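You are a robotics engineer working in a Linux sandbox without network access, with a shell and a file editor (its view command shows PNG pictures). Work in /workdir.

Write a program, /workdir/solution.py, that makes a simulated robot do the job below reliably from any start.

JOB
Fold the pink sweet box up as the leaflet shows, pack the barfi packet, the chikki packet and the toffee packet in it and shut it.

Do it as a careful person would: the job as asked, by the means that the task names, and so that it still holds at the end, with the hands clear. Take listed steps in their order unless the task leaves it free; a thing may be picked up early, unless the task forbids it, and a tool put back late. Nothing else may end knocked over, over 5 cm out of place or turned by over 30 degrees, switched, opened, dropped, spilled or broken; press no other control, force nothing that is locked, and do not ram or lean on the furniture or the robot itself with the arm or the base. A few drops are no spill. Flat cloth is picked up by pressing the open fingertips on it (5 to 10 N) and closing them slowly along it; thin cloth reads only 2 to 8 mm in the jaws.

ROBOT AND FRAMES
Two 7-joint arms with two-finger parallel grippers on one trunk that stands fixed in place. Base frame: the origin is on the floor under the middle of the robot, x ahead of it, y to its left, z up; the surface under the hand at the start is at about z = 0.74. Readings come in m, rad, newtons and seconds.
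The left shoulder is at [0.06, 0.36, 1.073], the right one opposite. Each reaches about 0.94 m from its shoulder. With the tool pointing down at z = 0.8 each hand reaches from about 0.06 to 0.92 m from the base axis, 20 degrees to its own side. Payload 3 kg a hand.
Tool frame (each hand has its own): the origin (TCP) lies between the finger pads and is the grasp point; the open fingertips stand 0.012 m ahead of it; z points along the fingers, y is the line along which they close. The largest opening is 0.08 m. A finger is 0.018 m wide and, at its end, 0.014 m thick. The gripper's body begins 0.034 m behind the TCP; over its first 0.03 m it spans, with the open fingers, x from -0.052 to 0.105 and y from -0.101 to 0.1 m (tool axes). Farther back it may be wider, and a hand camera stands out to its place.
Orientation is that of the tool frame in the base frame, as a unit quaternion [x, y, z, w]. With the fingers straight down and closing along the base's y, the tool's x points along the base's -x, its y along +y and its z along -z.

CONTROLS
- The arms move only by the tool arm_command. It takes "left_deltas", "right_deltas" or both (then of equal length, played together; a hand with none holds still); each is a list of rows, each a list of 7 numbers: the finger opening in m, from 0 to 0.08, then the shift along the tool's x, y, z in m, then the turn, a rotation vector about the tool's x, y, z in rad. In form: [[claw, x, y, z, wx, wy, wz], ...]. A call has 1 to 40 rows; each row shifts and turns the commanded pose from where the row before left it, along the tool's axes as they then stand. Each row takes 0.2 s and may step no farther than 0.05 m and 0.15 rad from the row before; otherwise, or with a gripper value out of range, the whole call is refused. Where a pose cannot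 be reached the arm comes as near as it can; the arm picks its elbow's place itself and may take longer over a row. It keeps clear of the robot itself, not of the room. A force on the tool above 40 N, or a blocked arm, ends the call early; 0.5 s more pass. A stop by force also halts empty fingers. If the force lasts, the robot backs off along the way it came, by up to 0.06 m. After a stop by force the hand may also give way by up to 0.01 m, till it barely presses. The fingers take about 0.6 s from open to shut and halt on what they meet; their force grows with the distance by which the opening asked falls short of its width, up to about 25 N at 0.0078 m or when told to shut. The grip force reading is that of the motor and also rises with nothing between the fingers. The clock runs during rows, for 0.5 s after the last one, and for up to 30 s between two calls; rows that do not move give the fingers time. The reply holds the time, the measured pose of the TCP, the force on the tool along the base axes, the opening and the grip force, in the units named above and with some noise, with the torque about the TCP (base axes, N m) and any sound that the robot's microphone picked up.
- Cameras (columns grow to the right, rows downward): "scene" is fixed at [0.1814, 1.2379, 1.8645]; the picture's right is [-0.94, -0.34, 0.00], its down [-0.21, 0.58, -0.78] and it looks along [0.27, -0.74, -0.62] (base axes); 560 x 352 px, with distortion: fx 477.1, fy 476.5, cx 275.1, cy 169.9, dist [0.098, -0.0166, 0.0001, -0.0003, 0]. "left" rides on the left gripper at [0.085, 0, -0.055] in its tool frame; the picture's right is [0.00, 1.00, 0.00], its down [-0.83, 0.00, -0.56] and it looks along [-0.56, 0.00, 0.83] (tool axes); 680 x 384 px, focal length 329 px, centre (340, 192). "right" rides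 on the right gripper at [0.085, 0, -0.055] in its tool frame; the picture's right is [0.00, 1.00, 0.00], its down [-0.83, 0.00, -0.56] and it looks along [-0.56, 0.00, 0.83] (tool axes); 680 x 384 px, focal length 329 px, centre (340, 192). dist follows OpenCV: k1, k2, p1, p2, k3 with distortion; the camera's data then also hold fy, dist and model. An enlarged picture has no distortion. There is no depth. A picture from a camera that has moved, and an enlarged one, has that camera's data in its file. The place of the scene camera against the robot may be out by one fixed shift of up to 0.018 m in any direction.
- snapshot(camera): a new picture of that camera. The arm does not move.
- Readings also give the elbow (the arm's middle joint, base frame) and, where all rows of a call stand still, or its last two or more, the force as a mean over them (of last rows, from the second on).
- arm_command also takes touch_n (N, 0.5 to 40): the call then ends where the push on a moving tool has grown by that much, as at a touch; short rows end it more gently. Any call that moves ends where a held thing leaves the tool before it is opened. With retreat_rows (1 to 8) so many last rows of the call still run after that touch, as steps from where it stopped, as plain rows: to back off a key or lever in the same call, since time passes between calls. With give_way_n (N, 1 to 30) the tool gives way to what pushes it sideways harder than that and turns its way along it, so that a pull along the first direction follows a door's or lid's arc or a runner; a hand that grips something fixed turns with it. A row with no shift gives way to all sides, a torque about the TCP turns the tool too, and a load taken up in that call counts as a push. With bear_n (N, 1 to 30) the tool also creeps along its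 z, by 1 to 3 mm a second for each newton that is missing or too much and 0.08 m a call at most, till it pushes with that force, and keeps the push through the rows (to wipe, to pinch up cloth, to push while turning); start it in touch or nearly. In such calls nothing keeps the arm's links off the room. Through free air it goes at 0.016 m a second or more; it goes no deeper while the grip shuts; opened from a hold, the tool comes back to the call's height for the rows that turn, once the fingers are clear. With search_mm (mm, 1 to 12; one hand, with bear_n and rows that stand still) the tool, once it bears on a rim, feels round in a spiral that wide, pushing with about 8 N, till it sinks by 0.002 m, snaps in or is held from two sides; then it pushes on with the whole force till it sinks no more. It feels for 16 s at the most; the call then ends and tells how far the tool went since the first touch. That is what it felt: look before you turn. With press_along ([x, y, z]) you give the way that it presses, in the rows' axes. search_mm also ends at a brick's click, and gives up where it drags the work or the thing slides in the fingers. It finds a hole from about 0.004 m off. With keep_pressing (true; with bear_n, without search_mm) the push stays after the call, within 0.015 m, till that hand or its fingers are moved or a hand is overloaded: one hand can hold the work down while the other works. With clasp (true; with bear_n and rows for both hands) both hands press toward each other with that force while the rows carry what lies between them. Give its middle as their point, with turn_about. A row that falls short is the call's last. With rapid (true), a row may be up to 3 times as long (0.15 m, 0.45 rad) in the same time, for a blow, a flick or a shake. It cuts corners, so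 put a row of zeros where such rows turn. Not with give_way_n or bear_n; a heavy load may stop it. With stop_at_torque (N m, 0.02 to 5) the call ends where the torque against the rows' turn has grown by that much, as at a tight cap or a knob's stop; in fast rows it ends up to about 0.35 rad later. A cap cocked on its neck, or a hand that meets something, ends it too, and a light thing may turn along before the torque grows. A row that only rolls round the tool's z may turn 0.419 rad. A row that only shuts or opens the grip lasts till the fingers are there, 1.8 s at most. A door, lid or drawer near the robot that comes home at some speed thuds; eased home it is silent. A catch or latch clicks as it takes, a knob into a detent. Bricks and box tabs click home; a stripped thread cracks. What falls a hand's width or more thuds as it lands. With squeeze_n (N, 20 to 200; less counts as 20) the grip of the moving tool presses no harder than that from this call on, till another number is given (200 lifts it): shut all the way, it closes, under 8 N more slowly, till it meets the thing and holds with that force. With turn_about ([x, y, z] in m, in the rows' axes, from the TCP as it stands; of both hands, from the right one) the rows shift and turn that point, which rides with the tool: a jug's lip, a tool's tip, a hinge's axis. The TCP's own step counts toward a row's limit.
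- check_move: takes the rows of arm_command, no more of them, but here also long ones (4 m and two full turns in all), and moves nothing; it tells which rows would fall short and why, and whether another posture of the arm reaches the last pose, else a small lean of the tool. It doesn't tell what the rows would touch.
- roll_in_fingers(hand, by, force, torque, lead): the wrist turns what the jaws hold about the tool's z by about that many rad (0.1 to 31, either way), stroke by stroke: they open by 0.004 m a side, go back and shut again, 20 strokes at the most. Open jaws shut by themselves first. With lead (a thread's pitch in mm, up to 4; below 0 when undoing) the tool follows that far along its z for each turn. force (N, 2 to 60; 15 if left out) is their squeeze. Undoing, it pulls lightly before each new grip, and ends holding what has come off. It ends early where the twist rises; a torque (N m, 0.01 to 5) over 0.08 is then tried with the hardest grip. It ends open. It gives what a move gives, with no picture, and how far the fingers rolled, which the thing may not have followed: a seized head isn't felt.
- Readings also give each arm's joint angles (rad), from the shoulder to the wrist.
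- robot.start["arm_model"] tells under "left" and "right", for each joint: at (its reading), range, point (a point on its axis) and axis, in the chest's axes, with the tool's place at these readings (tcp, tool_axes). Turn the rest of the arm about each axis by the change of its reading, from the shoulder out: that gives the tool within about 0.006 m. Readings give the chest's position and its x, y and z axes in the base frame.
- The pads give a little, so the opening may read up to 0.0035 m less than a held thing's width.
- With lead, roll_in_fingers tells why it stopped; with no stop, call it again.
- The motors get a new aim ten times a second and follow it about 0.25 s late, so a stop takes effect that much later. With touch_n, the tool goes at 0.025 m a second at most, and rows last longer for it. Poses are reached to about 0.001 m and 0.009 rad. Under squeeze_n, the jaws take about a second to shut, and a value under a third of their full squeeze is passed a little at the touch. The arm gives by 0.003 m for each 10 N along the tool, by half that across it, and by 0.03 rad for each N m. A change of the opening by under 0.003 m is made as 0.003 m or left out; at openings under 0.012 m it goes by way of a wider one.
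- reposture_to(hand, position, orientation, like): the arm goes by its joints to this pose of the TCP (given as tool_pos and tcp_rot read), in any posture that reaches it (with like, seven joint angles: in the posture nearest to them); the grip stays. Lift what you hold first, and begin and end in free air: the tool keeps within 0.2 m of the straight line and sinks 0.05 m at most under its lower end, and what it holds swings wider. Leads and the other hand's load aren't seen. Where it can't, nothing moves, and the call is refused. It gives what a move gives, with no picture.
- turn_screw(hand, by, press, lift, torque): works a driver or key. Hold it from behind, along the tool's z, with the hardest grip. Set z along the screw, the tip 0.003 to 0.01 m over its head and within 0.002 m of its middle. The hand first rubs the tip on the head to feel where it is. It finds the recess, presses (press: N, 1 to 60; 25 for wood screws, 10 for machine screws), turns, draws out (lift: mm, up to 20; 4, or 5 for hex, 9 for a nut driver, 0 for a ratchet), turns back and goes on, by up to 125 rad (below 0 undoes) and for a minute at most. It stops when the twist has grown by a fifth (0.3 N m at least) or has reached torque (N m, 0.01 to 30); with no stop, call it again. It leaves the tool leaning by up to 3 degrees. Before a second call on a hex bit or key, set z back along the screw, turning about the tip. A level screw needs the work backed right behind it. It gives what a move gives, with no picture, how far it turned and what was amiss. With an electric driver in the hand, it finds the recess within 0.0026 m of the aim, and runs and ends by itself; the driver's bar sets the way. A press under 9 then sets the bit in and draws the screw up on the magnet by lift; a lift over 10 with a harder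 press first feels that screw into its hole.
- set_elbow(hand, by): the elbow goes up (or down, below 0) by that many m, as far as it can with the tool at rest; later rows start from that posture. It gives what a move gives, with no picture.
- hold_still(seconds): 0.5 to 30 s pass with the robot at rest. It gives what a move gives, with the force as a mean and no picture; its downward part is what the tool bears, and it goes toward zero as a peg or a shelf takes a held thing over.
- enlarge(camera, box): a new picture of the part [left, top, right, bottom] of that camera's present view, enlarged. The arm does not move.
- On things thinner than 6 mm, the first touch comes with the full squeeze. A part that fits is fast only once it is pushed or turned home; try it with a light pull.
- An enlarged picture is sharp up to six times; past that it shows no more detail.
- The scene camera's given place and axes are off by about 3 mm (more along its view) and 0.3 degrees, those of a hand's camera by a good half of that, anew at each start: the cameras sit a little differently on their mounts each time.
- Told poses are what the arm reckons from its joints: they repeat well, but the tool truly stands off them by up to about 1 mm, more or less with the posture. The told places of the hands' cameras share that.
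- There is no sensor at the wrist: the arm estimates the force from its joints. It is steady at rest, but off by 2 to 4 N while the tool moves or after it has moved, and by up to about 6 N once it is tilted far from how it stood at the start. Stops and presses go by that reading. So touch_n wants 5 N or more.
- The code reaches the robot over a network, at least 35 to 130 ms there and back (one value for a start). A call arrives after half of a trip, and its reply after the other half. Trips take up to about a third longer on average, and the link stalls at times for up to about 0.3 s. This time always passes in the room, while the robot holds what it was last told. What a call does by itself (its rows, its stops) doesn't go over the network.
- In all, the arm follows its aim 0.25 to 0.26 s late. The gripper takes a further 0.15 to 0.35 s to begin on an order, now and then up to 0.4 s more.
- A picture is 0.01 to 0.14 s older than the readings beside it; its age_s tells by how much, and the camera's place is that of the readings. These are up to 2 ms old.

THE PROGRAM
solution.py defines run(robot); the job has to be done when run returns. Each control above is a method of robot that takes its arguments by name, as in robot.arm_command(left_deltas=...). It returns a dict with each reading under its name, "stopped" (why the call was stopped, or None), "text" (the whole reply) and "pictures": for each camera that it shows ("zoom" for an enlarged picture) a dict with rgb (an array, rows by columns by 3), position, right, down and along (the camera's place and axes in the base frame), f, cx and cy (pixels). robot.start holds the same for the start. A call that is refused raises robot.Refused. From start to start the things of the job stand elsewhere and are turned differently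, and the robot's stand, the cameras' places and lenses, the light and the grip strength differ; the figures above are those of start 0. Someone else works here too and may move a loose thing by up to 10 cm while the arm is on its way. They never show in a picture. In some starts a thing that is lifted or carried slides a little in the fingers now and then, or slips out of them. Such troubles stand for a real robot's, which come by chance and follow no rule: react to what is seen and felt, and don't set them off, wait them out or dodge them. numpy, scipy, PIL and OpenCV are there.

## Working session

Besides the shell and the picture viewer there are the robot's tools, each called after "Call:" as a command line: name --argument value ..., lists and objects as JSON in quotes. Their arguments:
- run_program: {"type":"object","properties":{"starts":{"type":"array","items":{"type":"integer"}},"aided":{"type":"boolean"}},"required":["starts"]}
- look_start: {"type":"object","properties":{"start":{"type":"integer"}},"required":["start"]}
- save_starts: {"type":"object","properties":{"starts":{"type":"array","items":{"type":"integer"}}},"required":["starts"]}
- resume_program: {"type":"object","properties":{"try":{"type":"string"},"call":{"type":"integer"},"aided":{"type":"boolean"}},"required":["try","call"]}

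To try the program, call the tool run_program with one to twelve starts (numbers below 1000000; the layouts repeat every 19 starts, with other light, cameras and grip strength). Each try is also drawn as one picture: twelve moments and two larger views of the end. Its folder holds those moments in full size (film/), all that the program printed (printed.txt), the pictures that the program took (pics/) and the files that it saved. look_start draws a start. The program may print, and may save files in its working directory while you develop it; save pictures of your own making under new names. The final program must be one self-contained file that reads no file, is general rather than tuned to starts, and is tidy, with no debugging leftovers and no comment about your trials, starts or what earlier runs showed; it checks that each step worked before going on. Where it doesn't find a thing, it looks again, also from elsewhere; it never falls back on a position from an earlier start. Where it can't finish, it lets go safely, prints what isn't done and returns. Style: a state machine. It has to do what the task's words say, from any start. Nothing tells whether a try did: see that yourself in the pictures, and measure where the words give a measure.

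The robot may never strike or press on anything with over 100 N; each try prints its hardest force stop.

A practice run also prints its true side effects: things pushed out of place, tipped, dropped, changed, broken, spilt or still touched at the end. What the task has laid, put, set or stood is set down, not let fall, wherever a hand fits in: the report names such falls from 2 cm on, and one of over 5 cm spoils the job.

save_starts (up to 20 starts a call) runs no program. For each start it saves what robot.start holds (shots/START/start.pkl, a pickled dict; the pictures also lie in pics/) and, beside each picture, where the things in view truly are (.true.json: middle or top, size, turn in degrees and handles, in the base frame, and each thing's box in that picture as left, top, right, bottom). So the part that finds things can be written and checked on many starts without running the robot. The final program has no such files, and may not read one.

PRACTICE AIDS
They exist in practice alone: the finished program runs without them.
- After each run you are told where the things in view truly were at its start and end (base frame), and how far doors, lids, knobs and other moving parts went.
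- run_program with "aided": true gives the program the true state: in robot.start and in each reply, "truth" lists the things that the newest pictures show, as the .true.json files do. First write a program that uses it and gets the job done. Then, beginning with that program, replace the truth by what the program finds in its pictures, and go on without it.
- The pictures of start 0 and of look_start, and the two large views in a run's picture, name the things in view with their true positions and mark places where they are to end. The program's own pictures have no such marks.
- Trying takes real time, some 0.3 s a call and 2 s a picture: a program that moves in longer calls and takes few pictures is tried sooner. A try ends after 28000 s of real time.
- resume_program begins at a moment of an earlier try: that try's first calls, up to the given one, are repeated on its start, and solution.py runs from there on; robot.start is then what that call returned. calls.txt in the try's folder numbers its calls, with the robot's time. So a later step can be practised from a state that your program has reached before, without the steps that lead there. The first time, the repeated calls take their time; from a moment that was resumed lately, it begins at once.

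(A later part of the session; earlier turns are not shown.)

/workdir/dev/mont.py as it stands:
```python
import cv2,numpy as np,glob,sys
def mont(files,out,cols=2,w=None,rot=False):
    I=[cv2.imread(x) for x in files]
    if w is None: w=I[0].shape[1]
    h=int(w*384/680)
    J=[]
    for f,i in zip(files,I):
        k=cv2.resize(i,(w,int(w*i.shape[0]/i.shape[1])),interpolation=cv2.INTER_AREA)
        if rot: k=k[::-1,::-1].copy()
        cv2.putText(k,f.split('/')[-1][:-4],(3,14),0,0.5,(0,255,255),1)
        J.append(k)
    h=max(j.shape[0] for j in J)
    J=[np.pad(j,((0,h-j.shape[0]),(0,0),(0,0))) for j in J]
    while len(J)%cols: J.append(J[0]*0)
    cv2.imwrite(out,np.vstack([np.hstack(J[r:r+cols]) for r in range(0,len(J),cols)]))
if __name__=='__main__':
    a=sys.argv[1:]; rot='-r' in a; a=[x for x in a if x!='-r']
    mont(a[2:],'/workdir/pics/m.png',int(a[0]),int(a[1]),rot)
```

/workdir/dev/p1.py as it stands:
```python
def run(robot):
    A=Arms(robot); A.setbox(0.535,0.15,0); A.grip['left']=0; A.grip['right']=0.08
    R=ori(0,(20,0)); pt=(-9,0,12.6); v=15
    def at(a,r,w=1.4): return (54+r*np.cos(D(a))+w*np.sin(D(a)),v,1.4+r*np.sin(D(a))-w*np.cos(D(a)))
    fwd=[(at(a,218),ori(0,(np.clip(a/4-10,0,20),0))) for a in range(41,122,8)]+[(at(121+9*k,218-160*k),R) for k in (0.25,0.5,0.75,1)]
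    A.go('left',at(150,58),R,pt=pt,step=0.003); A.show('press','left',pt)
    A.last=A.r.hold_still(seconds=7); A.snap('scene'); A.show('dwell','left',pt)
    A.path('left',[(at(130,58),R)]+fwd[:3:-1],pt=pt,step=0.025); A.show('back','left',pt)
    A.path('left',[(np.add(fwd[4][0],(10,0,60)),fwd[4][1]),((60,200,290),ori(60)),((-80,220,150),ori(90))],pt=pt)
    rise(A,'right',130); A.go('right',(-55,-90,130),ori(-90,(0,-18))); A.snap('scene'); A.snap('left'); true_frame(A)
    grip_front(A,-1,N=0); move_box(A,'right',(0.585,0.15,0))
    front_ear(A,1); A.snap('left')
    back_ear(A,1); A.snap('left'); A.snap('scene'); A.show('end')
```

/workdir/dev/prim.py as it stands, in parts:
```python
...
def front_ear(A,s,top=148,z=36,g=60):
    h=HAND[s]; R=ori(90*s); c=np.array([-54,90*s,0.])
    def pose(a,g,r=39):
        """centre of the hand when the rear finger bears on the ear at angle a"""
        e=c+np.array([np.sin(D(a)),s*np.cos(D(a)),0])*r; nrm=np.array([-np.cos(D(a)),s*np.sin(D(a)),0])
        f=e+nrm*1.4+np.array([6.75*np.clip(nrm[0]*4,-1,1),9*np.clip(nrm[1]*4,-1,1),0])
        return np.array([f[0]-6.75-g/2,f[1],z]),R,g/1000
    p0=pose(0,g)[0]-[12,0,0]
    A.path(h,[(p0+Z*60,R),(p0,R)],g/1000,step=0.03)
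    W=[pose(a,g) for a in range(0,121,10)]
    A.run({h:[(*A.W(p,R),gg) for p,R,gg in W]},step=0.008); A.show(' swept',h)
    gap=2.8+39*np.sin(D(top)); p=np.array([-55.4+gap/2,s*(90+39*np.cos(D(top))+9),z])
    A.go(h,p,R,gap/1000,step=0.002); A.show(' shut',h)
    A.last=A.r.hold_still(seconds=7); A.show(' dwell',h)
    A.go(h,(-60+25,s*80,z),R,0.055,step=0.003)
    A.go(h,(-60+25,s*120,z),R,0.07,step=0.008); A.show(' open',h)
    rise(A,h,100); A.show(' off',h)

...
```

```bash
cd /workdir; d=$(ls -d runs/*|tail -1); echo $d; grep -v 'stopped in row' $d/log.txt; tail -1 $d/calls.txt; python dev/mont.py 2 500 $(ls $d/pics/*left.png|tail -4)
```

```text
runs/027_start0
press t=118.9 l [ 7.8 15.4 35.5] F[12.8  1.4 13.9] g0.0 e[0 0 0] B=144.3 F=82.5 L=0.6 lbe=-14.4 lfe=-1.0 rbe=-14.4 rfe=-1.0 box[ 0 -3  1] 0 0
dwell t=126.5 l [ 5.4 15.6 32.3] F[9.  0.9 7.6] g0.0 e[0 0 0] B=148.4 F=80.7 L=0.5 lbe=-28.0 lfe=-1.0 rbe=-28.0 rfe=-1.0 box[-1 -3  1] 0 0
back t=131.5 l [117.2  14.6 205.7] F[ 0.1 -0.8  0.1] g0.0 e[0 1 0] B=87.4 F=80.7 L=1.5 T=0.8 lbe=-12.1 lfe=-1.0 rbe=-12.1 rfe=-1.0 box[-1 -3  2] 0 0
frame 0.5338 0.1468 0.31 7
 grip t=141.6 r [-55.3 -62.2  46. ] F[1.  0.7 1.2] g3.0 e[0 0 0] B=85.3 F=89.4 L=1.0 T=0.8 lfe=-1.0 rbe=-12.1 box[-1 -2  2] 0 0
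moved t=145.6 r [-54.8 -61.6  45.5] F[ 0.1 -1.7 11.3] g3.0 e[ 0 -1  0] B=84.9 F=89.6 L=1.0 T=0.8 lbe=-12.1 lfe=-1.0 rbe=-12.1 box[ 0 -1  1] 0 0
 swept t=151.4 l [-51.4  80.8  32.5] F[1.5 3.3 0.5] g59.5 e[0 0 0] B=84.9 F=89.5 L=1.0 lbe=-12.1 lfe=120.5 rbe=-12.1 box[ 1 -2  1] -1 0
 shut t=153.5 l [-46.3  65.6  32.7] F[0.8 2.4 0.6] g23.8 e[0 0 0] B=84.7 F=89.7 L=1.0 lbe=-12.1 lfe=149.7 rbe=-12.1 box[ 0 -1  1] 0 0
 dwell t=161.1 l [-46.1  65.7  32.8] F[0.7 2.3 1. ] g23.8 e[0 0 0] B=84.7 F=89.6 L=1.0 lbe=-12.1 lfe=149.2 rbe=-12.1 box[ 0 -1  2] 0 0
 open t=164.4 l [-37.7 120.2  32.3] F[ 0.8 -0.3  1.2] g69.8 e[0 0 0] B=81.9 F=89.7 L=1.0 lbe=-12.1 lfe=88.3 rbe=-12.1 box[ 0 -1  2] 0 0
 off t=165.8 l [-37.6 120.7 100.4] F[ 0.4  1.  -1.2] g69.8 e[0 0 0] B=81.9 F=89.7 L=1.0 lbe=-12.1 lfe=88.3 rbe=-12.1 box[ 0 -1  2] 0 0
 in t=173.0 l [ 57.6 138.4  31.2] F[ 0.8  2.1 -0.1] g79.8 e[0 0 0] B=81.9 F=89.6 L=1.0 T=0.8 lbe=-12.1 rbe=-12.1 box[ 0 -1  2] 0 0
 drag t=175.0 l [ 28.8 127.4  30.8] F[3.8 2.2 0.9] g79.8 e[0 0 0] B=81.9 F=89.6 L=1.0 T=0.7 lbe=-12.1 rbe=-12.1 box[ 0 -1  1] 0 0
 square t=176.8 l [21.3 94.9 30.9] F[-1.3  1.  -1.1] g79.8 e[0 0 0] B=81.9 F=89.6 L=1.0 T=0.7 lbe=-12.1 rbe=-12.1 box[ 0 -1  2] 0 0
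 over t=179.3 l [33.1 59.  30.4] F[0.2 0.5 1.5] g79.8 e[0 0 0] B=74.6 F=89.6 L=0.9 T=0.7 lbe=-12.1 lw=-0.5 rbe=-12.1 box[ 0 -1  1] 0 0
 dwell t=186.9 l [33.2 59.1 30.6] F[0.2 0.6 1.3] g79.8 e[0 0 0] B=74.6 F=89.6 L=0.9 lbe=-12.1 lfe=88.3 lw=-0.5 rbe=-12.1 box[ 0 -1  1] 0 0
 off t=190.3 l [ -0.2 124.9 100.1] F[0.2 0.8 0.5] g79.8 e[0 0 0] B=74.6 F=89.6 L=0.9 lbe=-12.1 lfe=88.3 lw=-0.5 rbe=-12.1 box[ 0 -1  1] 0 0
end t=190.3 B=74.6 F=89.6 L=0.9 lbe=-12.1 lfe=88.3 lw=-0.5 rbe=-12.1 box[ 0 -1  1] 0 0
97 190.5 s snapshot
```

View /workdir/pics/m.png

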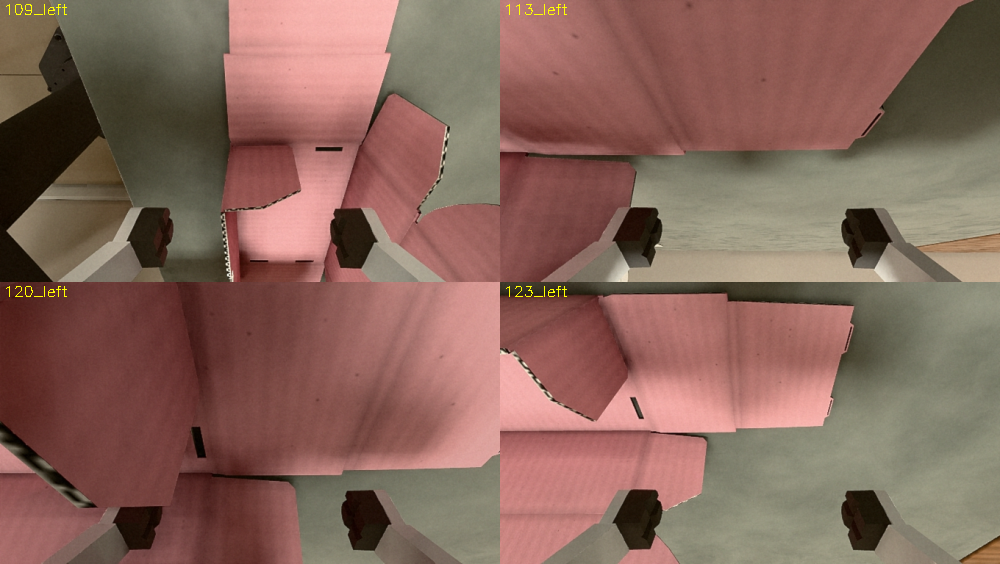

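```bash
cd /workdir; sed -i 's/A.go(h,(-60+25,s\*80,z),R,0.055,step=0.003)/A.go(h,(-45,s*80,z),R,0.04,step=0.003)/; s/A.go(h,(-60+25,s\*120,z),R,0.07,step=0.008)/A.go(h,(-45,s*112,z),R,0.04,step=0.008)/' dev/prim.py
sed -i "s/at(150,58)/at(145.5,58)/; s/back_ear(A,1);/back_ear(A,1,top=142,ub=61);/" dev/p1.py
cat dev/base.py dev/prim.py dev/p1.py > solution.py
```

```text
(no output)
```

Call:
resume_program --try "026_start0" --call 62 --aided true

```text
start 0: the program ran to its end; ended at 190 s after 35 calls; force stops 0; side effects: sweet box front is still touched; picture: runs/028_start0/film.png
truly, at the start (base frame, m): pink sweet box middle [0.569, 0.142, 0.741], turned -101.0 degrees; barfi packet middle [0.665, -0.184, 0.758], turned 156.0 degrees; pink sweet box inside top [0.573, 0.141, 0.743], turned -101.0 degrees; chikki packet middle [0.631, -0.262, 0.758], turned 156.0 degrees; toffee packet middle [0.596, -0.34, 0.758], turned 156.0 degrees; pink sweet box back wall middle [0.657, 0.125, 0.741], turned to -0.0 degrees (shut 90.0, open 0.0); pink sweet box left back ear middle [0.677, 0.237, 0.741], turned to 0.0 degrees (shut 90.0, open 0.0); pink sweet box left outer wall middle [0.593, 0.269, 0.741], turned to -0.0 degrees (shut 90.0, open 0.0); pink sweet box lid middle [0.744, 0.109, 0.741], turned to -0.0 degrees (shut 90.0, open 0.0); pink sweet box left lid wing middle [0.763, 0.215, 0.741], turned to 0.0 degrees (shut 90.0, open 0.0); pink sweet box left wall top middle [0.6, 0.307, 0.741], turned to 0.0 degrees (shut 90.0, open 0.0); pink sweet box front wall middle [0.481, 0.158, 0.741], turned to 0.0 degrees (shut 90.0, open 0.0); pink sweet box right back ear middle [0.635, 0.014, 0.741], turned to 0.0 degrees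 (shut 90.0, open 0.0); pink sweet box left front ear middle [0.504, 0.27, 0.741], turned to -0.0 degrees (shut 90.0, open 0.0); pink sweet box left inner wall middle [0.607, 0.344, 0.741], turned to 0.0 degrees (shut 90.0, open 0.0); pink sweet box right outer wall middle [0.545, 0.015, 0.741], turned to -0.0 degrees (shut 90.0, open 0.0)
truly, at the end (base frame, m): pink sweet box middle [0.587, 0.147, 0.741], turned -91.0 degrees; barfi packet middle [0.665, -0.184, 0.758], turned 156.0 degrees; pink sweet box inside top [0.591, 0.147, 0.743], turned -91.0 degrees; chikki packet middle [0.631, -0.262, 0.758], turned 156.0 degrees; pink sweet box right front ear middle [0.529, 0.034, 0.776], turned to -1.0 degrees (shut 90.0, open 0.0); pink sweet box front wall middle [0.532, 0.148, 0.777], turned to 89.3 degrees (shut 90.0, open 0.0); pink sweet box right outer wall middle [0.584, 0.018, 0.742], turned to 0.0 degrees (shut 90.0, open 0.0); pink sweet box left wall top middle [0.59, 0.315, 0.742], turned to 0.0 degrees (shut 90.0, open 0.0); pink sweet box left inner wall middle [0.591, 0.353, 0.742], turned to 0.0 degrees (shut 90.0, open 0.0); pink sweet box left front ear middle [0.558, 0.238, 0.776], turned to 88.6 degrees (shut 90.0, open 0.0); pink sweet box left back ear middle [0.632, 0.243, 0.781], turned to 73.6 degrees (shut 90.0, open 0.0); pink sweet box left outer wall middle [0.589, 0.276, 0.742], turned to 0.0 degrees (shut 90.0, open 0.0); pink sweet box left lid wing middle [0.683, 0.253, 0.858], turned to 0.0 degrees (shut 90.0, open 0.0); pink sweet box back wall middle [0.652, 0.146, 0.775], turned to 70.8 degrees (shut 90.0, open 0.0); pink sweet box lid middle [0.681, 0.145, 0.858], turned to 0.4 degrees (shut 90.0, open 0.0); pink sweet box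 tuck flap middle [0.708, 0.144, 0.938], turned to 0.7 degrees (shut 90.0, open 0.0)
truly, parts that move: pink sweet box back wall turns from 90 (shut) to 0 (open) degrees: -0 at the start, -0 to 145.2 on the way, 70.8 at the end; pink sweet box left back ear turns from 90 (shut) to 0 (open) degrees: 0 at the start, -20.2 to 125.6 on the way, 73.6 at the end; pink sweet box left outer wall turns from 90 (shut) to 0 (open) degrees: -0 at the start, -0 to 0.2 on the way, 0 at the end; pink sweet box lid turns from 90 (shut) to 0 (open) degrees: -0 at the start, -0 to 1.4 on the way, 0.4 at the end; pink sweet box left lid wing turns from 90 (shut) to 0 (open) degrees: 0 at the start, 0 to 0 on the way, 0 at the end; pink sweet box left wall top turns from 90 (shut) to 0 (open) degrees: 0 at the start, 0 to 0 on the way, 0 at the end; pink sweet box front wall turns from 90 (shut) to 0 (open) degrees: 0 at the start, 0 to 89.6 on the way, 89.3 at the end; pink sweet box right back ear turns from 90 (shut) to 0 (open) degrees: 0 at the start, -20.2 to 0 on the way, -7.4 at the end
```

```bash
cd /workdir; d=$(ls -d runs/*|tail -1); echo $d; grep -v 'stopped in row' $d/log.txt | sed 's/ T=[-0-9.]*//; s/ e\[[^]]*\]//'; tail -1 $d/calls.txt
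```

```text
runs/028_start0
press t=118.5 l [ 8.5 15.4 37. ] F[ 8.4  1.8 10.2] g0.0 B=142.5 F=82.5 L=0.6 lbe=-10.7 lfe=-1.0 rbe=-10.7 rfe=-1.0 box[-1 -3  1] 0 0
dwell t=126.1 l [ 7.  15.6 35.1] F[6.9 0.9 4.9] g0.0 B=145.2 L=0.6 lbe=-20.2 lfe=-1.0 rbe=-20.2 rfe=-1.0 box[-1 -3  1] 0 0
back t=131.1 l [116.4  14.8 205.3] F[ 0.2  0.3 -0.4] g0.0 B=84.7 L=1.4 lbe=-7.4 lfe=-1.0 rbe=-7.4 rfe=-1.0 box[-1 -3  2] 0 0
frame 0.5339 0.1466 0.22 6
 grip t=141.1 r [-55.4 -62.1  45.9] F[ 0.9 -0.   1.6] g3.0 B=83.1 F=89.5 L=1.1 lfe=-1.0 rbe=-7.4 box[ 0 -2  2] 0 0
moved t=145.1 r [-54.8 -61.3  45.8] F[-0.5 -2.  12.7] g3.0 B=82.6 F=89.6 L=1.1 lbe=-7.4 lfe=-1.0 rbe=-7.4 box[ 0 -1  2] 0 0
 swept t=150.9 l [-51.8  80.9  32.4] F[1.9 1.9 0.5] g59.5 B=82.6 F=89.3 L=1.1 lbe=-7.4 lfe=121.6 rbe=-7.4 box[ 1 -1  2] -1 0
 shut t=153.0 l [-46.5  66.6  32.7] F[2.9 2.  0.8] g23.8 B=82.5 F=89.4 L=1.1 lbe=-7.4 lfe=150.3 rbe=-7.4 box[ 0 -1  1] 0 0
 dwell t=160.6 l [-46.3  66.7  32.7] F[3.2 1.6 0.5] g23.8 B=82.5 F=89.4 L=1.1 lbe=-7.4 lfe=149.8 rbe=-7.4 box[ 0 -1  1] 0 0
 open t=163.5 l [-47.5 111.8  32.7] F[0.7 1.3 0.4] g39.8 B=82.5 F=89.5 L=1.1 lbe=-7.4 lfe=88.6 rbe=-7.4 box[ 0 -1  2] 0 0
 off t=164.9 l [-48.2 112.6  98.7] F[2.1 1.9 0. ] g39.8 B=82.5 F=89.5 L=1.1 lbe=-7.4 lfe=88.6 rbe=-7.4 box[ 0 -1  1] 0 0
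 in t=172.1 l [ 61.  138.7  32.2] F[-0.6  5.8  0.4] g79.3 B=82.4 L=1.1 lbe=-5.7 box[ 0 -1  2] 0 0
 drag t=174.1 l [ 32.9 135.   33.4] F[1.6 5.4 3.4] g79.0 B=87.4 L=1.1 lbe=23.6 box[ 0 -1  1] 0 0
 square t=176.0 l [20.7 93.8 31.6] F[-3.1  2.6  6.5] g79.5 B=78.9 L=0.5 lbe=79.4 box[ 6 -7  1] -4 0
 over t=178.6 l [32.1 60.7 29.7] F[1.1 0.9 0.7] g79.5 B=69.2 L=0.5 lbe=124.8 box[ 6 -6  1] -4 0
 dwell t=186.2 l [31.9 60.6 29.6] F[0.8 0.6 0.5] g79.8 B=69.2 F=89.2 L=0.5 lbe=125.6 lfe=88.6 box[ 6 -6  1] -4 0
 off t=189.6 l [ -0.6 123.9  98.5] F[ 0.7  1.  -0.3] g79.8 B=70.8 F=89.3 lbe=73.6 lfe=88.6 box[ 2 -3  1] -1 0
end t=189.6 B=70.8 F=89.3 lbe=73.6 lfe=88.6 box[ 2 -3  1] -1 0
97 189.7 s snapshot
```

```bash
cd /workdir; ls; ls runs | tail -5; cat dev/base.py; cat dev/prim.py; cat dev/p1.py
```

```text
dev
pics
runs
shots
solution.py
start0
024_start0
025_start0
026_start0
027_start0
028_start0
import numpy as np, cv2, json, pickle
from scipy.spatial.transform import Rotation as Rot

def Rq(q): return Rot.from_quat(q).as_matrix()
def Rz(a): return Rot.from_rotvec([0,0,a]).as_matrix()
def Rv(v): return Rot.from_rotvec(v).as_matrix()
DOWN=np.diag([-1.,1.,-1.])
D=np.radians
np.set_printoptions(suppress=True)
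LOG=open('log.txt','w')
def log(*a):
    print(*a,file=LOG); LOG.flush()
def unit(v):
    v=np.array(v,float); return v/np.linalg.norm(v)
def ori(cam,lean=(0,0)):
    """camera side azimuth (deg, box frame), lean of the wrist toward (u,v) in deg"""
    return Rv([-D(lean[1]),D(lean[0]),0])@Rz(D(cam)+np.pi)@DOWN

SHORT={'front wall':'F','back wall':'B','lid':'L','tuck flap':'T','left front ear':'lfe','left back ear':'lbe','right front ear':'rfe','right back ear':'rbe',
'left outer wall':'lo','left wall top':'lt','left inner wall':'li','right outer wall':'ro','right wall top':'rt','right inner wall':'ri','left lid wing':'lw','right lid wing':'rw'}
class Arms:
    def __init__(s,robot):
        s.r=robot; s.last=robot.start
        s.cmd={}; s.grip={}
        s.O=np.array([0,0,0.74]); s.B=np.eye(3)
        for h in ('left','right'):
            s.cmd[h]=s.pose(h); s.grip[h]=float(np.clip(s.last[h+'_gripper_width'],0,0.08))
    def pose(s,h):
        return np.array(s.last[h+'_tool_pos']),Rq(s.last[h+'_tcp_rot'])
    def setbox(s,x,y,yaw): s.O=np.array([x,y,0.74]); s.B=Rz(D(yaw))
    def W(s,p,R,pt=(0,0,12)):
        R=s.B@R
        return s.O+s.B@np.array(p)/1000-R@np.array(pt)/1000,R
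    def where(s,h,pt=(0,0,12),cmd=False):
        p,R=s.cmd[h] if cmd else s.pose(h)
        return s.B.T@(p+R@np.array(pt)/1000-s.O)*1000
    def run(s,paths,step=0.04,ang=0.13,**kw):
        """paths: hand -> list of (p,R,g) world; equal length"""
        rows={h:[] for h in paths}; cur={h:s.cmd[h] for h in paths}; gs=dict(s.grip)
        for i in range(len(next(iter(paths.values())))):
            n=1
            for h in paths:
                p,R,g=paths[h][i]; p0,R0=cur[h]
                n=max(n,int(np.ceil(np.linalg.norm(p-p0)/step-1e-6)),int(np.ceil(Rot.from_matrix(R0.T@R).magnitude()/ang)))
            for h in paths:
                p,R,g=paths[h][i]; p0,R0=cur[h]
                if g is not None: gs[h]=g
                rv=Rot.from_matrix(R0.T@R).as_rotvec();Rc=R0
                for k in range(n):
                    rows[h].append([float(x) for x in (gs[h],*(Rc.T@((p-p0)/n)),*(rv/n))]); Rc=Rc@Rv(rv/n)
                cur[h]=(p,R)
        N=len(next(iter(rows.values())))
        for k in range(0,N,40):
            s.last=s.r.arm_command(**{h+'_deltas':rows[h][k:k+40] for h in rows},**kw)
            for ln in s.last['text'].split('\n'):
                if not ln.startswith(('t:','left_','right_','chest','left joints','right joints','stops so far')): log('  >>',ln[:330])
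            if s.last['stopped']: break
        s.grip=gs
        for h in paths: s.cmd[h]=cur[h] if not (s.last['stopped'] or 'bear_n' in kw or 'out of reach' in s.last['text']) else s.pose(h)
        return s.last
    def go(s,h,p,R,g=None,pt=(0,0,12),**kw):
        return s.run({h:[(*s.W(p,R,pt),g)]},**kw)
    def path(s,h,pts,g=None,pt=(0,0,12),**kw):
        return s.run({h:[(*s.W(p,R,pt),g) for p,R in pts]},**kw)
    def angles(s):
        return {SHORT[t['name'][15:]]:t['now'] for t in s.last.get('truth',[]) if 'now' in t}
    def show(s,tag,h=None,pt=(0,0,12)):
        o=f"{tag} t={s.last['t']:.1f}"
        for k in ([h] if h else []):
            o+=f" {k[0]} {np.round(s.where(k,pt),1)} F{np.round(s.B.T@np.array(s.last[k+'_force']),1)} g{s.last[k+'_gripper_width']*1000:.1f} e{np.round(np.degrees(s.B.T@Rot.from_matrix(s.pose(k)[1]@s.cmd[k][1].T).as_rotvec())).astype(int)}"
        o+=' '+' '.join(f'{k}={v:.1f}' for k,v in sorted(s.angles().items()) if abs(v)>0.4)
        for t in s.last.get('truth',[]):
            if t['name']=='pink sweet box': o+=f" box{np.round(s.B.T@(np.array(t['centre'])-s.O)*1000).astype(int)} {t['yaw']+90:.0f} {t['tilt']}"
        for k in s.last:
            if 'sound' in k or 'heard' in k: o+=f' {k}:{s.last[k]}'
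        log(o)
    def snap(s,cam):
        r=s.r.snapshot(camera=cam)
        if 'truth' in r: s.last['truth']=r['truth']
        return r
    def zoom(s,cam,p,half=0.2,c=None):
        c=c or s.r.start['pictures'][cam]
        d=s.O+s.B@np.array(p)/1000-c['position'];z=d@c['along']
        x,y=c['f']*(d@c['right'])/z+c['cx'],c['f']*(d@c['down'])/z+c['cy']
        w=c['f']*half/z;h=w*0.63
        r=s.r.enlarge(camera=cam,box=[max(0,x-w),max(0,y-h),min(559,x+w),min(351,y+h)])
        if 'truth' in r: s.last['truth']=r['truth']
        return r
def true_frame(A):
    T={t['name'][15:]:t for t in A.last['truth'] if t['name'].startswith('pink')}
    M={'':(0,0),'back wall':(54,0),'front wall':(-54,0),'left outer wall':(0,93.3),'right outer wall':(0,-93.3)}
    ang=A.angles()
    flat=lambda *k: all(abs(ang.get(x,9))<3 for x in k)
    if flat('B'): M.update({'lid':(125,0),'left back ear':(90,90),'right back ear':(90,-90)})
    if flat('B','L'): M.update({'tuck flap':(229.7,0),'left lid wing':(175.8,82.2),'right lid wing':(175.8,-82.2)})
    if flat('F'): M.update({'left front ear':(-90,90),'right front ear':(-90,-90)})
    if flat('lo'): M.update({'left wall top':(0,164.2),'left inner wall':(0,171.1)})
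    if flat('ro'): M.update({'right wall top':(0,-164.2),'right inner wall':(0,-171.1)})
    a=np.array([complex(*M[k])/1000 for k in M if k in T]);b=np.array([complex(*T[k].get('pivot',T[k]['centre'])[:2]) for k in M if k in T])
    r=((b-b.mean())*np.conj(a-a.mean())).sum();r/=abs(r);o=b.mean()-r*a.mean()
    A.setbox(o.real,o.imag,np.degrees(np.angle(r)))
    log('frame',round(o.real,4),round(o.imag,4),round(np.degrees(np.angle(r)),2),len(a))
Z=np.array([0,0,1.])
HAND={1:'left',-1:'right'}
def sync(A,h): A.cmd[h]=A.pose(h)
def rise(A,h,z,g=None):
    """straight up so that the fingertips are at z"""
    p,R=A.cmd[h]; A.run({h:[(p+Z*max(0.02,z-A.where(h)[2])/1000,R,g)]},step=0.02); sync(A,h)
def press(A,h,N,d=-Z,rows=8,**kw):
    R=A.B.T@A.cmd[h][1]
    A.run({h:[(*A.cmd[h],None)]*rows},bear_n=N,press_along=[float(x) for x in R.T@d],**kw)
def force(A,h): return A.B.T@np.array(A.last[h+'_force'])
def nudge(A,h,d,g=None,step=0.003,**kw):
    p,R=A.cmd[h]; A.run({h:[(p+A.B@np.array(d,float)/1000,R,g)]},step=step,**kw)
def bear(A,h,F,n=3):
    for k in range(n):
        e=force(A,h)-np.array(F,float)
        if k and np.abs(e).max()<2: break
        nudge(A,h,e/np.array([3.5,3.5,2.5])+(np.array([-0.2,0,0])*-e[2]/2.5))
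def hold(A,h,p,R,N=25,g=0.08,pt=(0,0,12),top=60,pre=(0,0)):
    p=np.array(p,float)
    A.path(h,[(p+Z*top,R),(p+Z*5,R)],g,pt=pt,step=0.03)
    nudge(A,h,(0,0,-15),touch_n=5); sync(A,h)
    bear(A,h,(*pre,N)); A.show('hold',h,pt)
def tilt(R,n,a):
    """lean the wrist by a degrees toward the horizontal direction n"""
    return Rv(np.cross(Z,n)*D(a))@R
def lead(R,n,g):
    """leading bottom edge of the finger that faces -n"""
    return (0,np.sign(-n@R[:,1])*(g*500+13.5),12)
def arc(P,n,a,r,w=0): return np.array([*P,1.4])+n*(r*np.cos(D(a))+w*np.sin(D(a)))+Z*(r*np.sin(D(a))-w*np.cos(D(a)))
def edge_lift(A,h,P,n,r,R0,N=10,g=0.08,top=45,key=None,step=0.004,lam=8,dl=0.2,z0=0.6):
    n=np.array([*n,0.]); pt=lead(R0,n,g); R=tilt(R0,-n,lam)
    p=np.array([*P,z0])+n*(r+5)
    A.path(h,[(p+Z*70,R),(p+Z*8,R)],g,pt=pt,step=0.03); A.go(h,p,R,pt=pt,step=0.003)
    press(A,h,N,-n,rows=7); A.show(' in',h,pt)
    q=A.where(h,pt); off=q-arc(P,n,0,r)
    R=A.B.T@A.cmd[h][1]
    A.path(h,[(arc(P,n,a,r)+off,tilt(R0,-n,lam+dl*a)) for a in np.arange(4,top+1,4)],pt=pt,step=0.05,bear_n=N,press_along=[float(x) for x in R.T@-n])
    A.show(' up',h,pt)
    A.go(h,A.where(h,pt)+n*30+Z*5,R0,pt=pt,step=0.01); sync(A,h); A.show(' rel',h,pt)
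def fold(A,h,P,n,r,R0,a0,a1,g=0.08,dwell=7,rr=None,N=None):
    n=np.array([*n,0.]); pt=lead(R0,n,g); rr=rr or r-11
    zs=max(2.5,min(r*np.sin(D(a0))-10,8))
    p0=np.array([*P,zs])+n*(r*np.cos(D(a0))+8)
    A.path(h,[(p0+Z*40,R0),(p0,R0)],g,pt=pt,step=0.02)
    W=[]
    for a in np.r_[np.arange(a0,a1,6),a1]:
        w=arc(P,n,a,rr,1.4)
        if a<90:
            k=np.clip((a-a0)/40,0,1); e=arc(P,n,a,r,1.4)
            zz=e[2]-(r*np.sin(D(a0))-zs)
            w=np.array([*(e[:2]-n[:2]*1),min(zz,w[2]) if a>45 else zz])
        W.append((w,R0))
    A.path(h,W,pt=pt,step=0.008); A.show(' over',h,pt)
    A.last=A.r.hold_still(seconds=dwell); A.show(' dwell',h,pt)
    A.path(h,[(arc(P,n,a,rr+k,1.4),R0) for a,k in ((a1-15,0),(a1-35,3),(a1-50,8))]+[(arc(P,n,80,r+25),R0)],pt=pt,step=0.01); A.show(' back',h,pt)

def front_ear(A,s,top=148,z=36,g=60):
    h=HAND[s]; R=ori(90*s); c=np.array([-54,90*s,0.])
    def pose(a,g,r=39):
        """centre of the hand when the rear finger bears on the ear at angle a"""
        e=c+np.array([np.sin(D(a)),s*np.cos(D(a)),0])*r; nrm=np.array([-np.cos(D(a)),s*np.sin(D(a)),0])
        f=e+nrm*1.4+np.array([6.75*np.clip(nrm[0]*4,-1,1),9*np.clip(nrm[1]*4,-1,1),0])
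        return np.array([f[0]-6.75-g/2,f[1],z]),R,g/1000
    p0=pose(0,g)[0]-[12,0,0]
    A.path(h,[(p0+Z*60,R),(p0,R)],g/1000,step=0.03)
    W=[pose(a,g) for a in range(0,121,10)]
    A.run({h:[(*A.W(p,R),gg) for p,R,gg in W]},step=0.008); A.show(' swept',h)
    gap=2.8+39*np.sin(D(top)); p=np.array([-55.4+gap/2,s*(90+39*np.cos(D(top))+9),z])
    A.go(h,p,R,gap/1000,step=0.002); A.show(' shut',h)
    A.last=A.r.hold_still(seconds=7); A.show(' dwell',h)
    A.go(h,(-45,s*80,z),R,0.04,step=0.003)
    A.go(h,(-45,s*112,z),R,0.04,step=0.008); A.show(' open',h)
    rise(A,h,100); A.show(' off',h)

def grip_front(A,s,N=12,v=62,lean=18,z=46):
    """the hand of side s takes the front wall near its own end"""
    h=HAND[s]; R=ori(90*s,(0,lean*s)); p=np.array([-55,v*s,z])
    A.path(h,[(p+Z*70,R),(p,R)],0.045,step=0.03)
    A.go(h,p,R,0.0); A.show(' grip',h)
    if N: bear(A,h,(0,0,N)); A.show('hold',h)
def drop_front(A,s):
    h=HAND[s]; bear(A,h,(0,0,0),n=1); nudge(A,h,(0,0,0),g=0.03); rise(A,h,130)
def side_path(s,u=-4):
    """(pose of the hand's centre at the fingertips, R, g)"""
    n=np.array([0,s,0.]); W=[]
    def lead_at(v,z,lam,g):
        R=tilt(ori(180),n,lam); y=R[:,1]*s
        return np.array([u,v*s,z])+y*(g/2+13.5),R,g/1000
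    def trail_at(v,z,lam,g):
        R=tilt(ori(180),n,lam); y=R[:,1]*s
        return np.array([u,v*s,z])-y*g/2,R,g/1000
    up=[lead_at(*a,65) for a in ((222,52,10),(208,73,17),(188,92,25),(160,106,33),(128,112,40),(98,108,45))]
    over=[trail_at(*a) for a in ((125,43,45,65),(110,45,45,65),(97,47,45,65),(97,47,36,58),(97,46,27,51),(97,44,18,44),(97,42,9,36),(97,38,0,28))]
    return up,over
def about(P,a,p,R):
    Q=Rv([0,D(a),0]); P=np.array([P[0],0,P[1]]); return Q@(np.array(p,float)-P)+P,Q@R
def part(A,name):
    for t in A.last['truth']:
        if t['name'].endswith(name): return np.round(A.B.T@(np.array(t['centre'])-A.O)*1000)
def raise_back(A,to):
    pt=(9,40,0); uh=255
    def hook(lean,yaw=12): return Rz(D(yaw))@ori(180,(0,lean))
    grip_front(A,-1,N=0)
    def slope(g,du=0):
        p,R=about((-54,1.4),g,(-55,-62,46.5),ori(-90,(0,-18)))
        return p+[348*(1-np.cos(D(g)))+du,0,348*np.sin(D(g))],R
    A.path('right',[slope(g,-g) for g in (3,8,16)],step=0.02)
    A.setbox(*to)
    A.path('right',[slope(g,-8) for g in (18,25,32)],step=0.015,ang=0.04)
    A.path('left',[((100,240,150),hook(40)),((uh,135,70),hook(40)),((uh,110,23),hook(40))],0.08,pt=pt)
    A.snap('left'); A.show('inclined','left',pt); log(part(A,'flap'))
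    A.go('left',(uh-8,77,23),hook(40),pt=pt,step=0.006); A.show('under','left',pt)
    W={'left':[],'right':[]}
    for g,z,l in ((28,34,46),(22,48,58),(14,60,70),(6,70,80),(0,70,80)):
        W['left'].append((*A.W((uh-8*g/32,77,z),hook(l),pt),0.08)); W['right'].append((*A.W(*slope(g,-8*g/32)),0))
    A.run(W,step=0.012); A.snap('left'); A.show('down','right'); log(part(A,'flap'))
    nudge(A,'right',(0,0,0),g=0.03); rise(A,'right',110)
    RH=ori(180,(2,-15))
    A.go('right',(-26,-70,110),RH,0.0)
    hold(A,'right',(-26,-70,6),RH,20,g=0.0,top=30)
    r=uh-54
    arcp=lambda a:((54+r*np.cos(D(a)),77,1.4+r*np.sin(D(a))),hook(max(70,85-a/4),12))
    A.path('left',[arcp(a) for a in range(28,99,10)],pt=pt,step=0.025); A.show('up','left',pt)
    A.last=A.r.hold_still(seconds=4); A.snap('left'); A.show('dwell','left',pt)
    A.path('left',[arcp(a) for a in range(88,41,-10)],pt=pt,step=0.025); A.show('back','left',pt)
    p,R=arcp(43); A.path('left',[(np.add(p,(0,90,10)),R),((130,230,270),ori(180,(0,20)))],pt=pt); A.show('off','left',pt)
def overfold_back(A,top=144):
    rise(A,'right',130)
    A.run({'right':[(*A.W((0,-200,100),ori(-90)),0.08)],'left':[(*A.W((130,130,290),ori(90)),0)]})
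    hold(A,'right',(0,-200,5),ori(-90),25,top=30)
    R=ori(0,(20,0)); pt=(-9,0,12.6); v=15
    def at(a,r,w=1.4): return (54+r*np.cos(D(a))+w*np.sin(D(a)),v,1.4+r*np.sin(D(a))-w*np.cos(D(a)))
    A.path('left',[((190,60,250),ori(30)),((255,v,195),ori(0)),((255,v,128),ori(0))],0.0,pt=pt); A.snap('scene'); A.show('behind','left',pt)
    fwd=[(at(a,218),ori(0,(np.clip(a/4-10,0,20),0))) for a in range(41,122,8)]+[(at(121+9*k,218-160*k),R) for k in (0.25,0.5,0.75,1)]
    A.path('left',fwd[:11],pt=pt,step=0.025); A.snap('scene'); A.show('over','left',pt)
    A.path('left',fwd[11:],pt=pt,step=0.015); A.show('slid','left',pt)
    for a in (135,140,top):
        A.go('left',at(a,58),R,pt=pt,step=0.003); A.show(f'press{a}','left',pt)
    A.last=A.r.hold_still(seconds=7); A.snap('scene'); A.show('dwell','left',pt)
    A.path('left',[(at(130,58),R)]+fwd[:3:-1],pt=pt,step=0.025); A.show('back','left',pt)
    A.go('left',np.add(fwd[4][0],(10,0,60)),fwd[4][1],pt=pt); A.snap('scene'); A.show('off','left',pt)
def back_ear(A,s,top=148,N=5,ub=58):
    h=HAND[s]; n=np.array([0,s,0.]); pt=lead(ori(180),n,0.08); z=31
    R=lambda lam:ori(180,(-lam,0))
    A.path(h,[((20,175*s,100),R(15)),((ub-1,160*s,z),R(27))],0.08,pt=pt,step=0.03)
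    A.go(h,(ub-1,144*s,z),R(27),pt=pt,step=0.005); A.snap(h)
    press(A,h,N,-n,rows=7); A.show(' in',h,pt)
    q=A.where(h,pt); Rc=A.B.T@A.cmd[h][1]
    A.path(h,[(q+[-49.5*np.sin(D(a)),-s*49.5*(1-np.cos(D(a))),0],R(27-a/6)) for a in range(5,36,5)],pt=pt,step=0.05,bear_n=N,press_along=[float(x) for x in Rc.T@-n]); A.show(' drag',h,pt)
    A.path(h,[((26,112*s,z),R(15)),((22,95*s,z),R(8))],pt=pt,step=0.006); A.show(' square',h,pt)
    e=37; W=[((ub+0.1*(a-90)-e*np.sin(D(a))-9+1.4*np.cos(D(a)),s*(90+e*np.cos(D(a))+1.4*np.sin(D(a))),z),R(8)) for a in np.r_[np.arange(110,top,10),top]]
    A.path(h,W,pt=pt,step=0.006); A.show(' over',h,pt)
    A.last=A.r.hold_still(seconds=7); A.snap(h); A.show(' dwell',h,pt)
    A.path(h,W[-2::-1]+[((16,105*s,z),R(8)),((0,125*s,100),R(8))],pt=pt,step=0.012); A.show(' off',h,pt)
def move_box(A,h,to):
    s=1 if h=='left' else -1
    A.setbox(*to); A.go(h,(-55,62*s,47),ori(90*s,(0,18*s)),step=0.012,ang=0.04); bear(A,h,(0,0,12)); A.show('moved',h)
def run(robot):
    A=Arms(robot); A.setbox(0.535,0.15,0); A.grip['left']=0; A.grip['right']=0.08
    R=ori(0,(20,0)); pt=(-9,0,12.6); v=15
    def at(a,r,w=1.4): return (54+r*np.cos(D(a))+w*np.sin(D(a)),v,1.4+r*np.sin(D(a))-w*np.cos(D(a)))
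    fwd=[(at(a,218),ori(0,(np.clip(a/4-10,0,20),0))) for a in range(41,122,8)]+[(at(121+9*k,218-160*k),R) for k in (0.25,0.5,0.75,1)]
    A.go('left',at(145.5,58),R,pt=pt,step=0.003); A.show('press','left',pt)
    A.last=A.r.hold_still(seconds=7); A.snap('scene'); A.show('dwell','left',pt)
    A.path('left',[(at(130,58),R)]+fwd[:3:-1],pt=pt,step=0.025); A.show('back','left',pt)
    A.path('left',[(np.add(fwd[4][0],(10,0,60)),fwd[4][1]),((60,200,290),ori(60)),((-80,220,150),ori(90))],pt=pt)
    rise(A,'right',130); A.go('right',(-55,-90,130),ori(-90,(0,-18))); A.snap('scene'); A.snap('left'); true_frame(A)
    grip_front(A,-1,N=0); move_box(A,'right',(0.585,0.15,0))
    front_ear(A,1); A.snap('left')
    back_ear(A,1,top=142,ub=61); A.snap('left'); A.snap('scene'); A.show('end')
```

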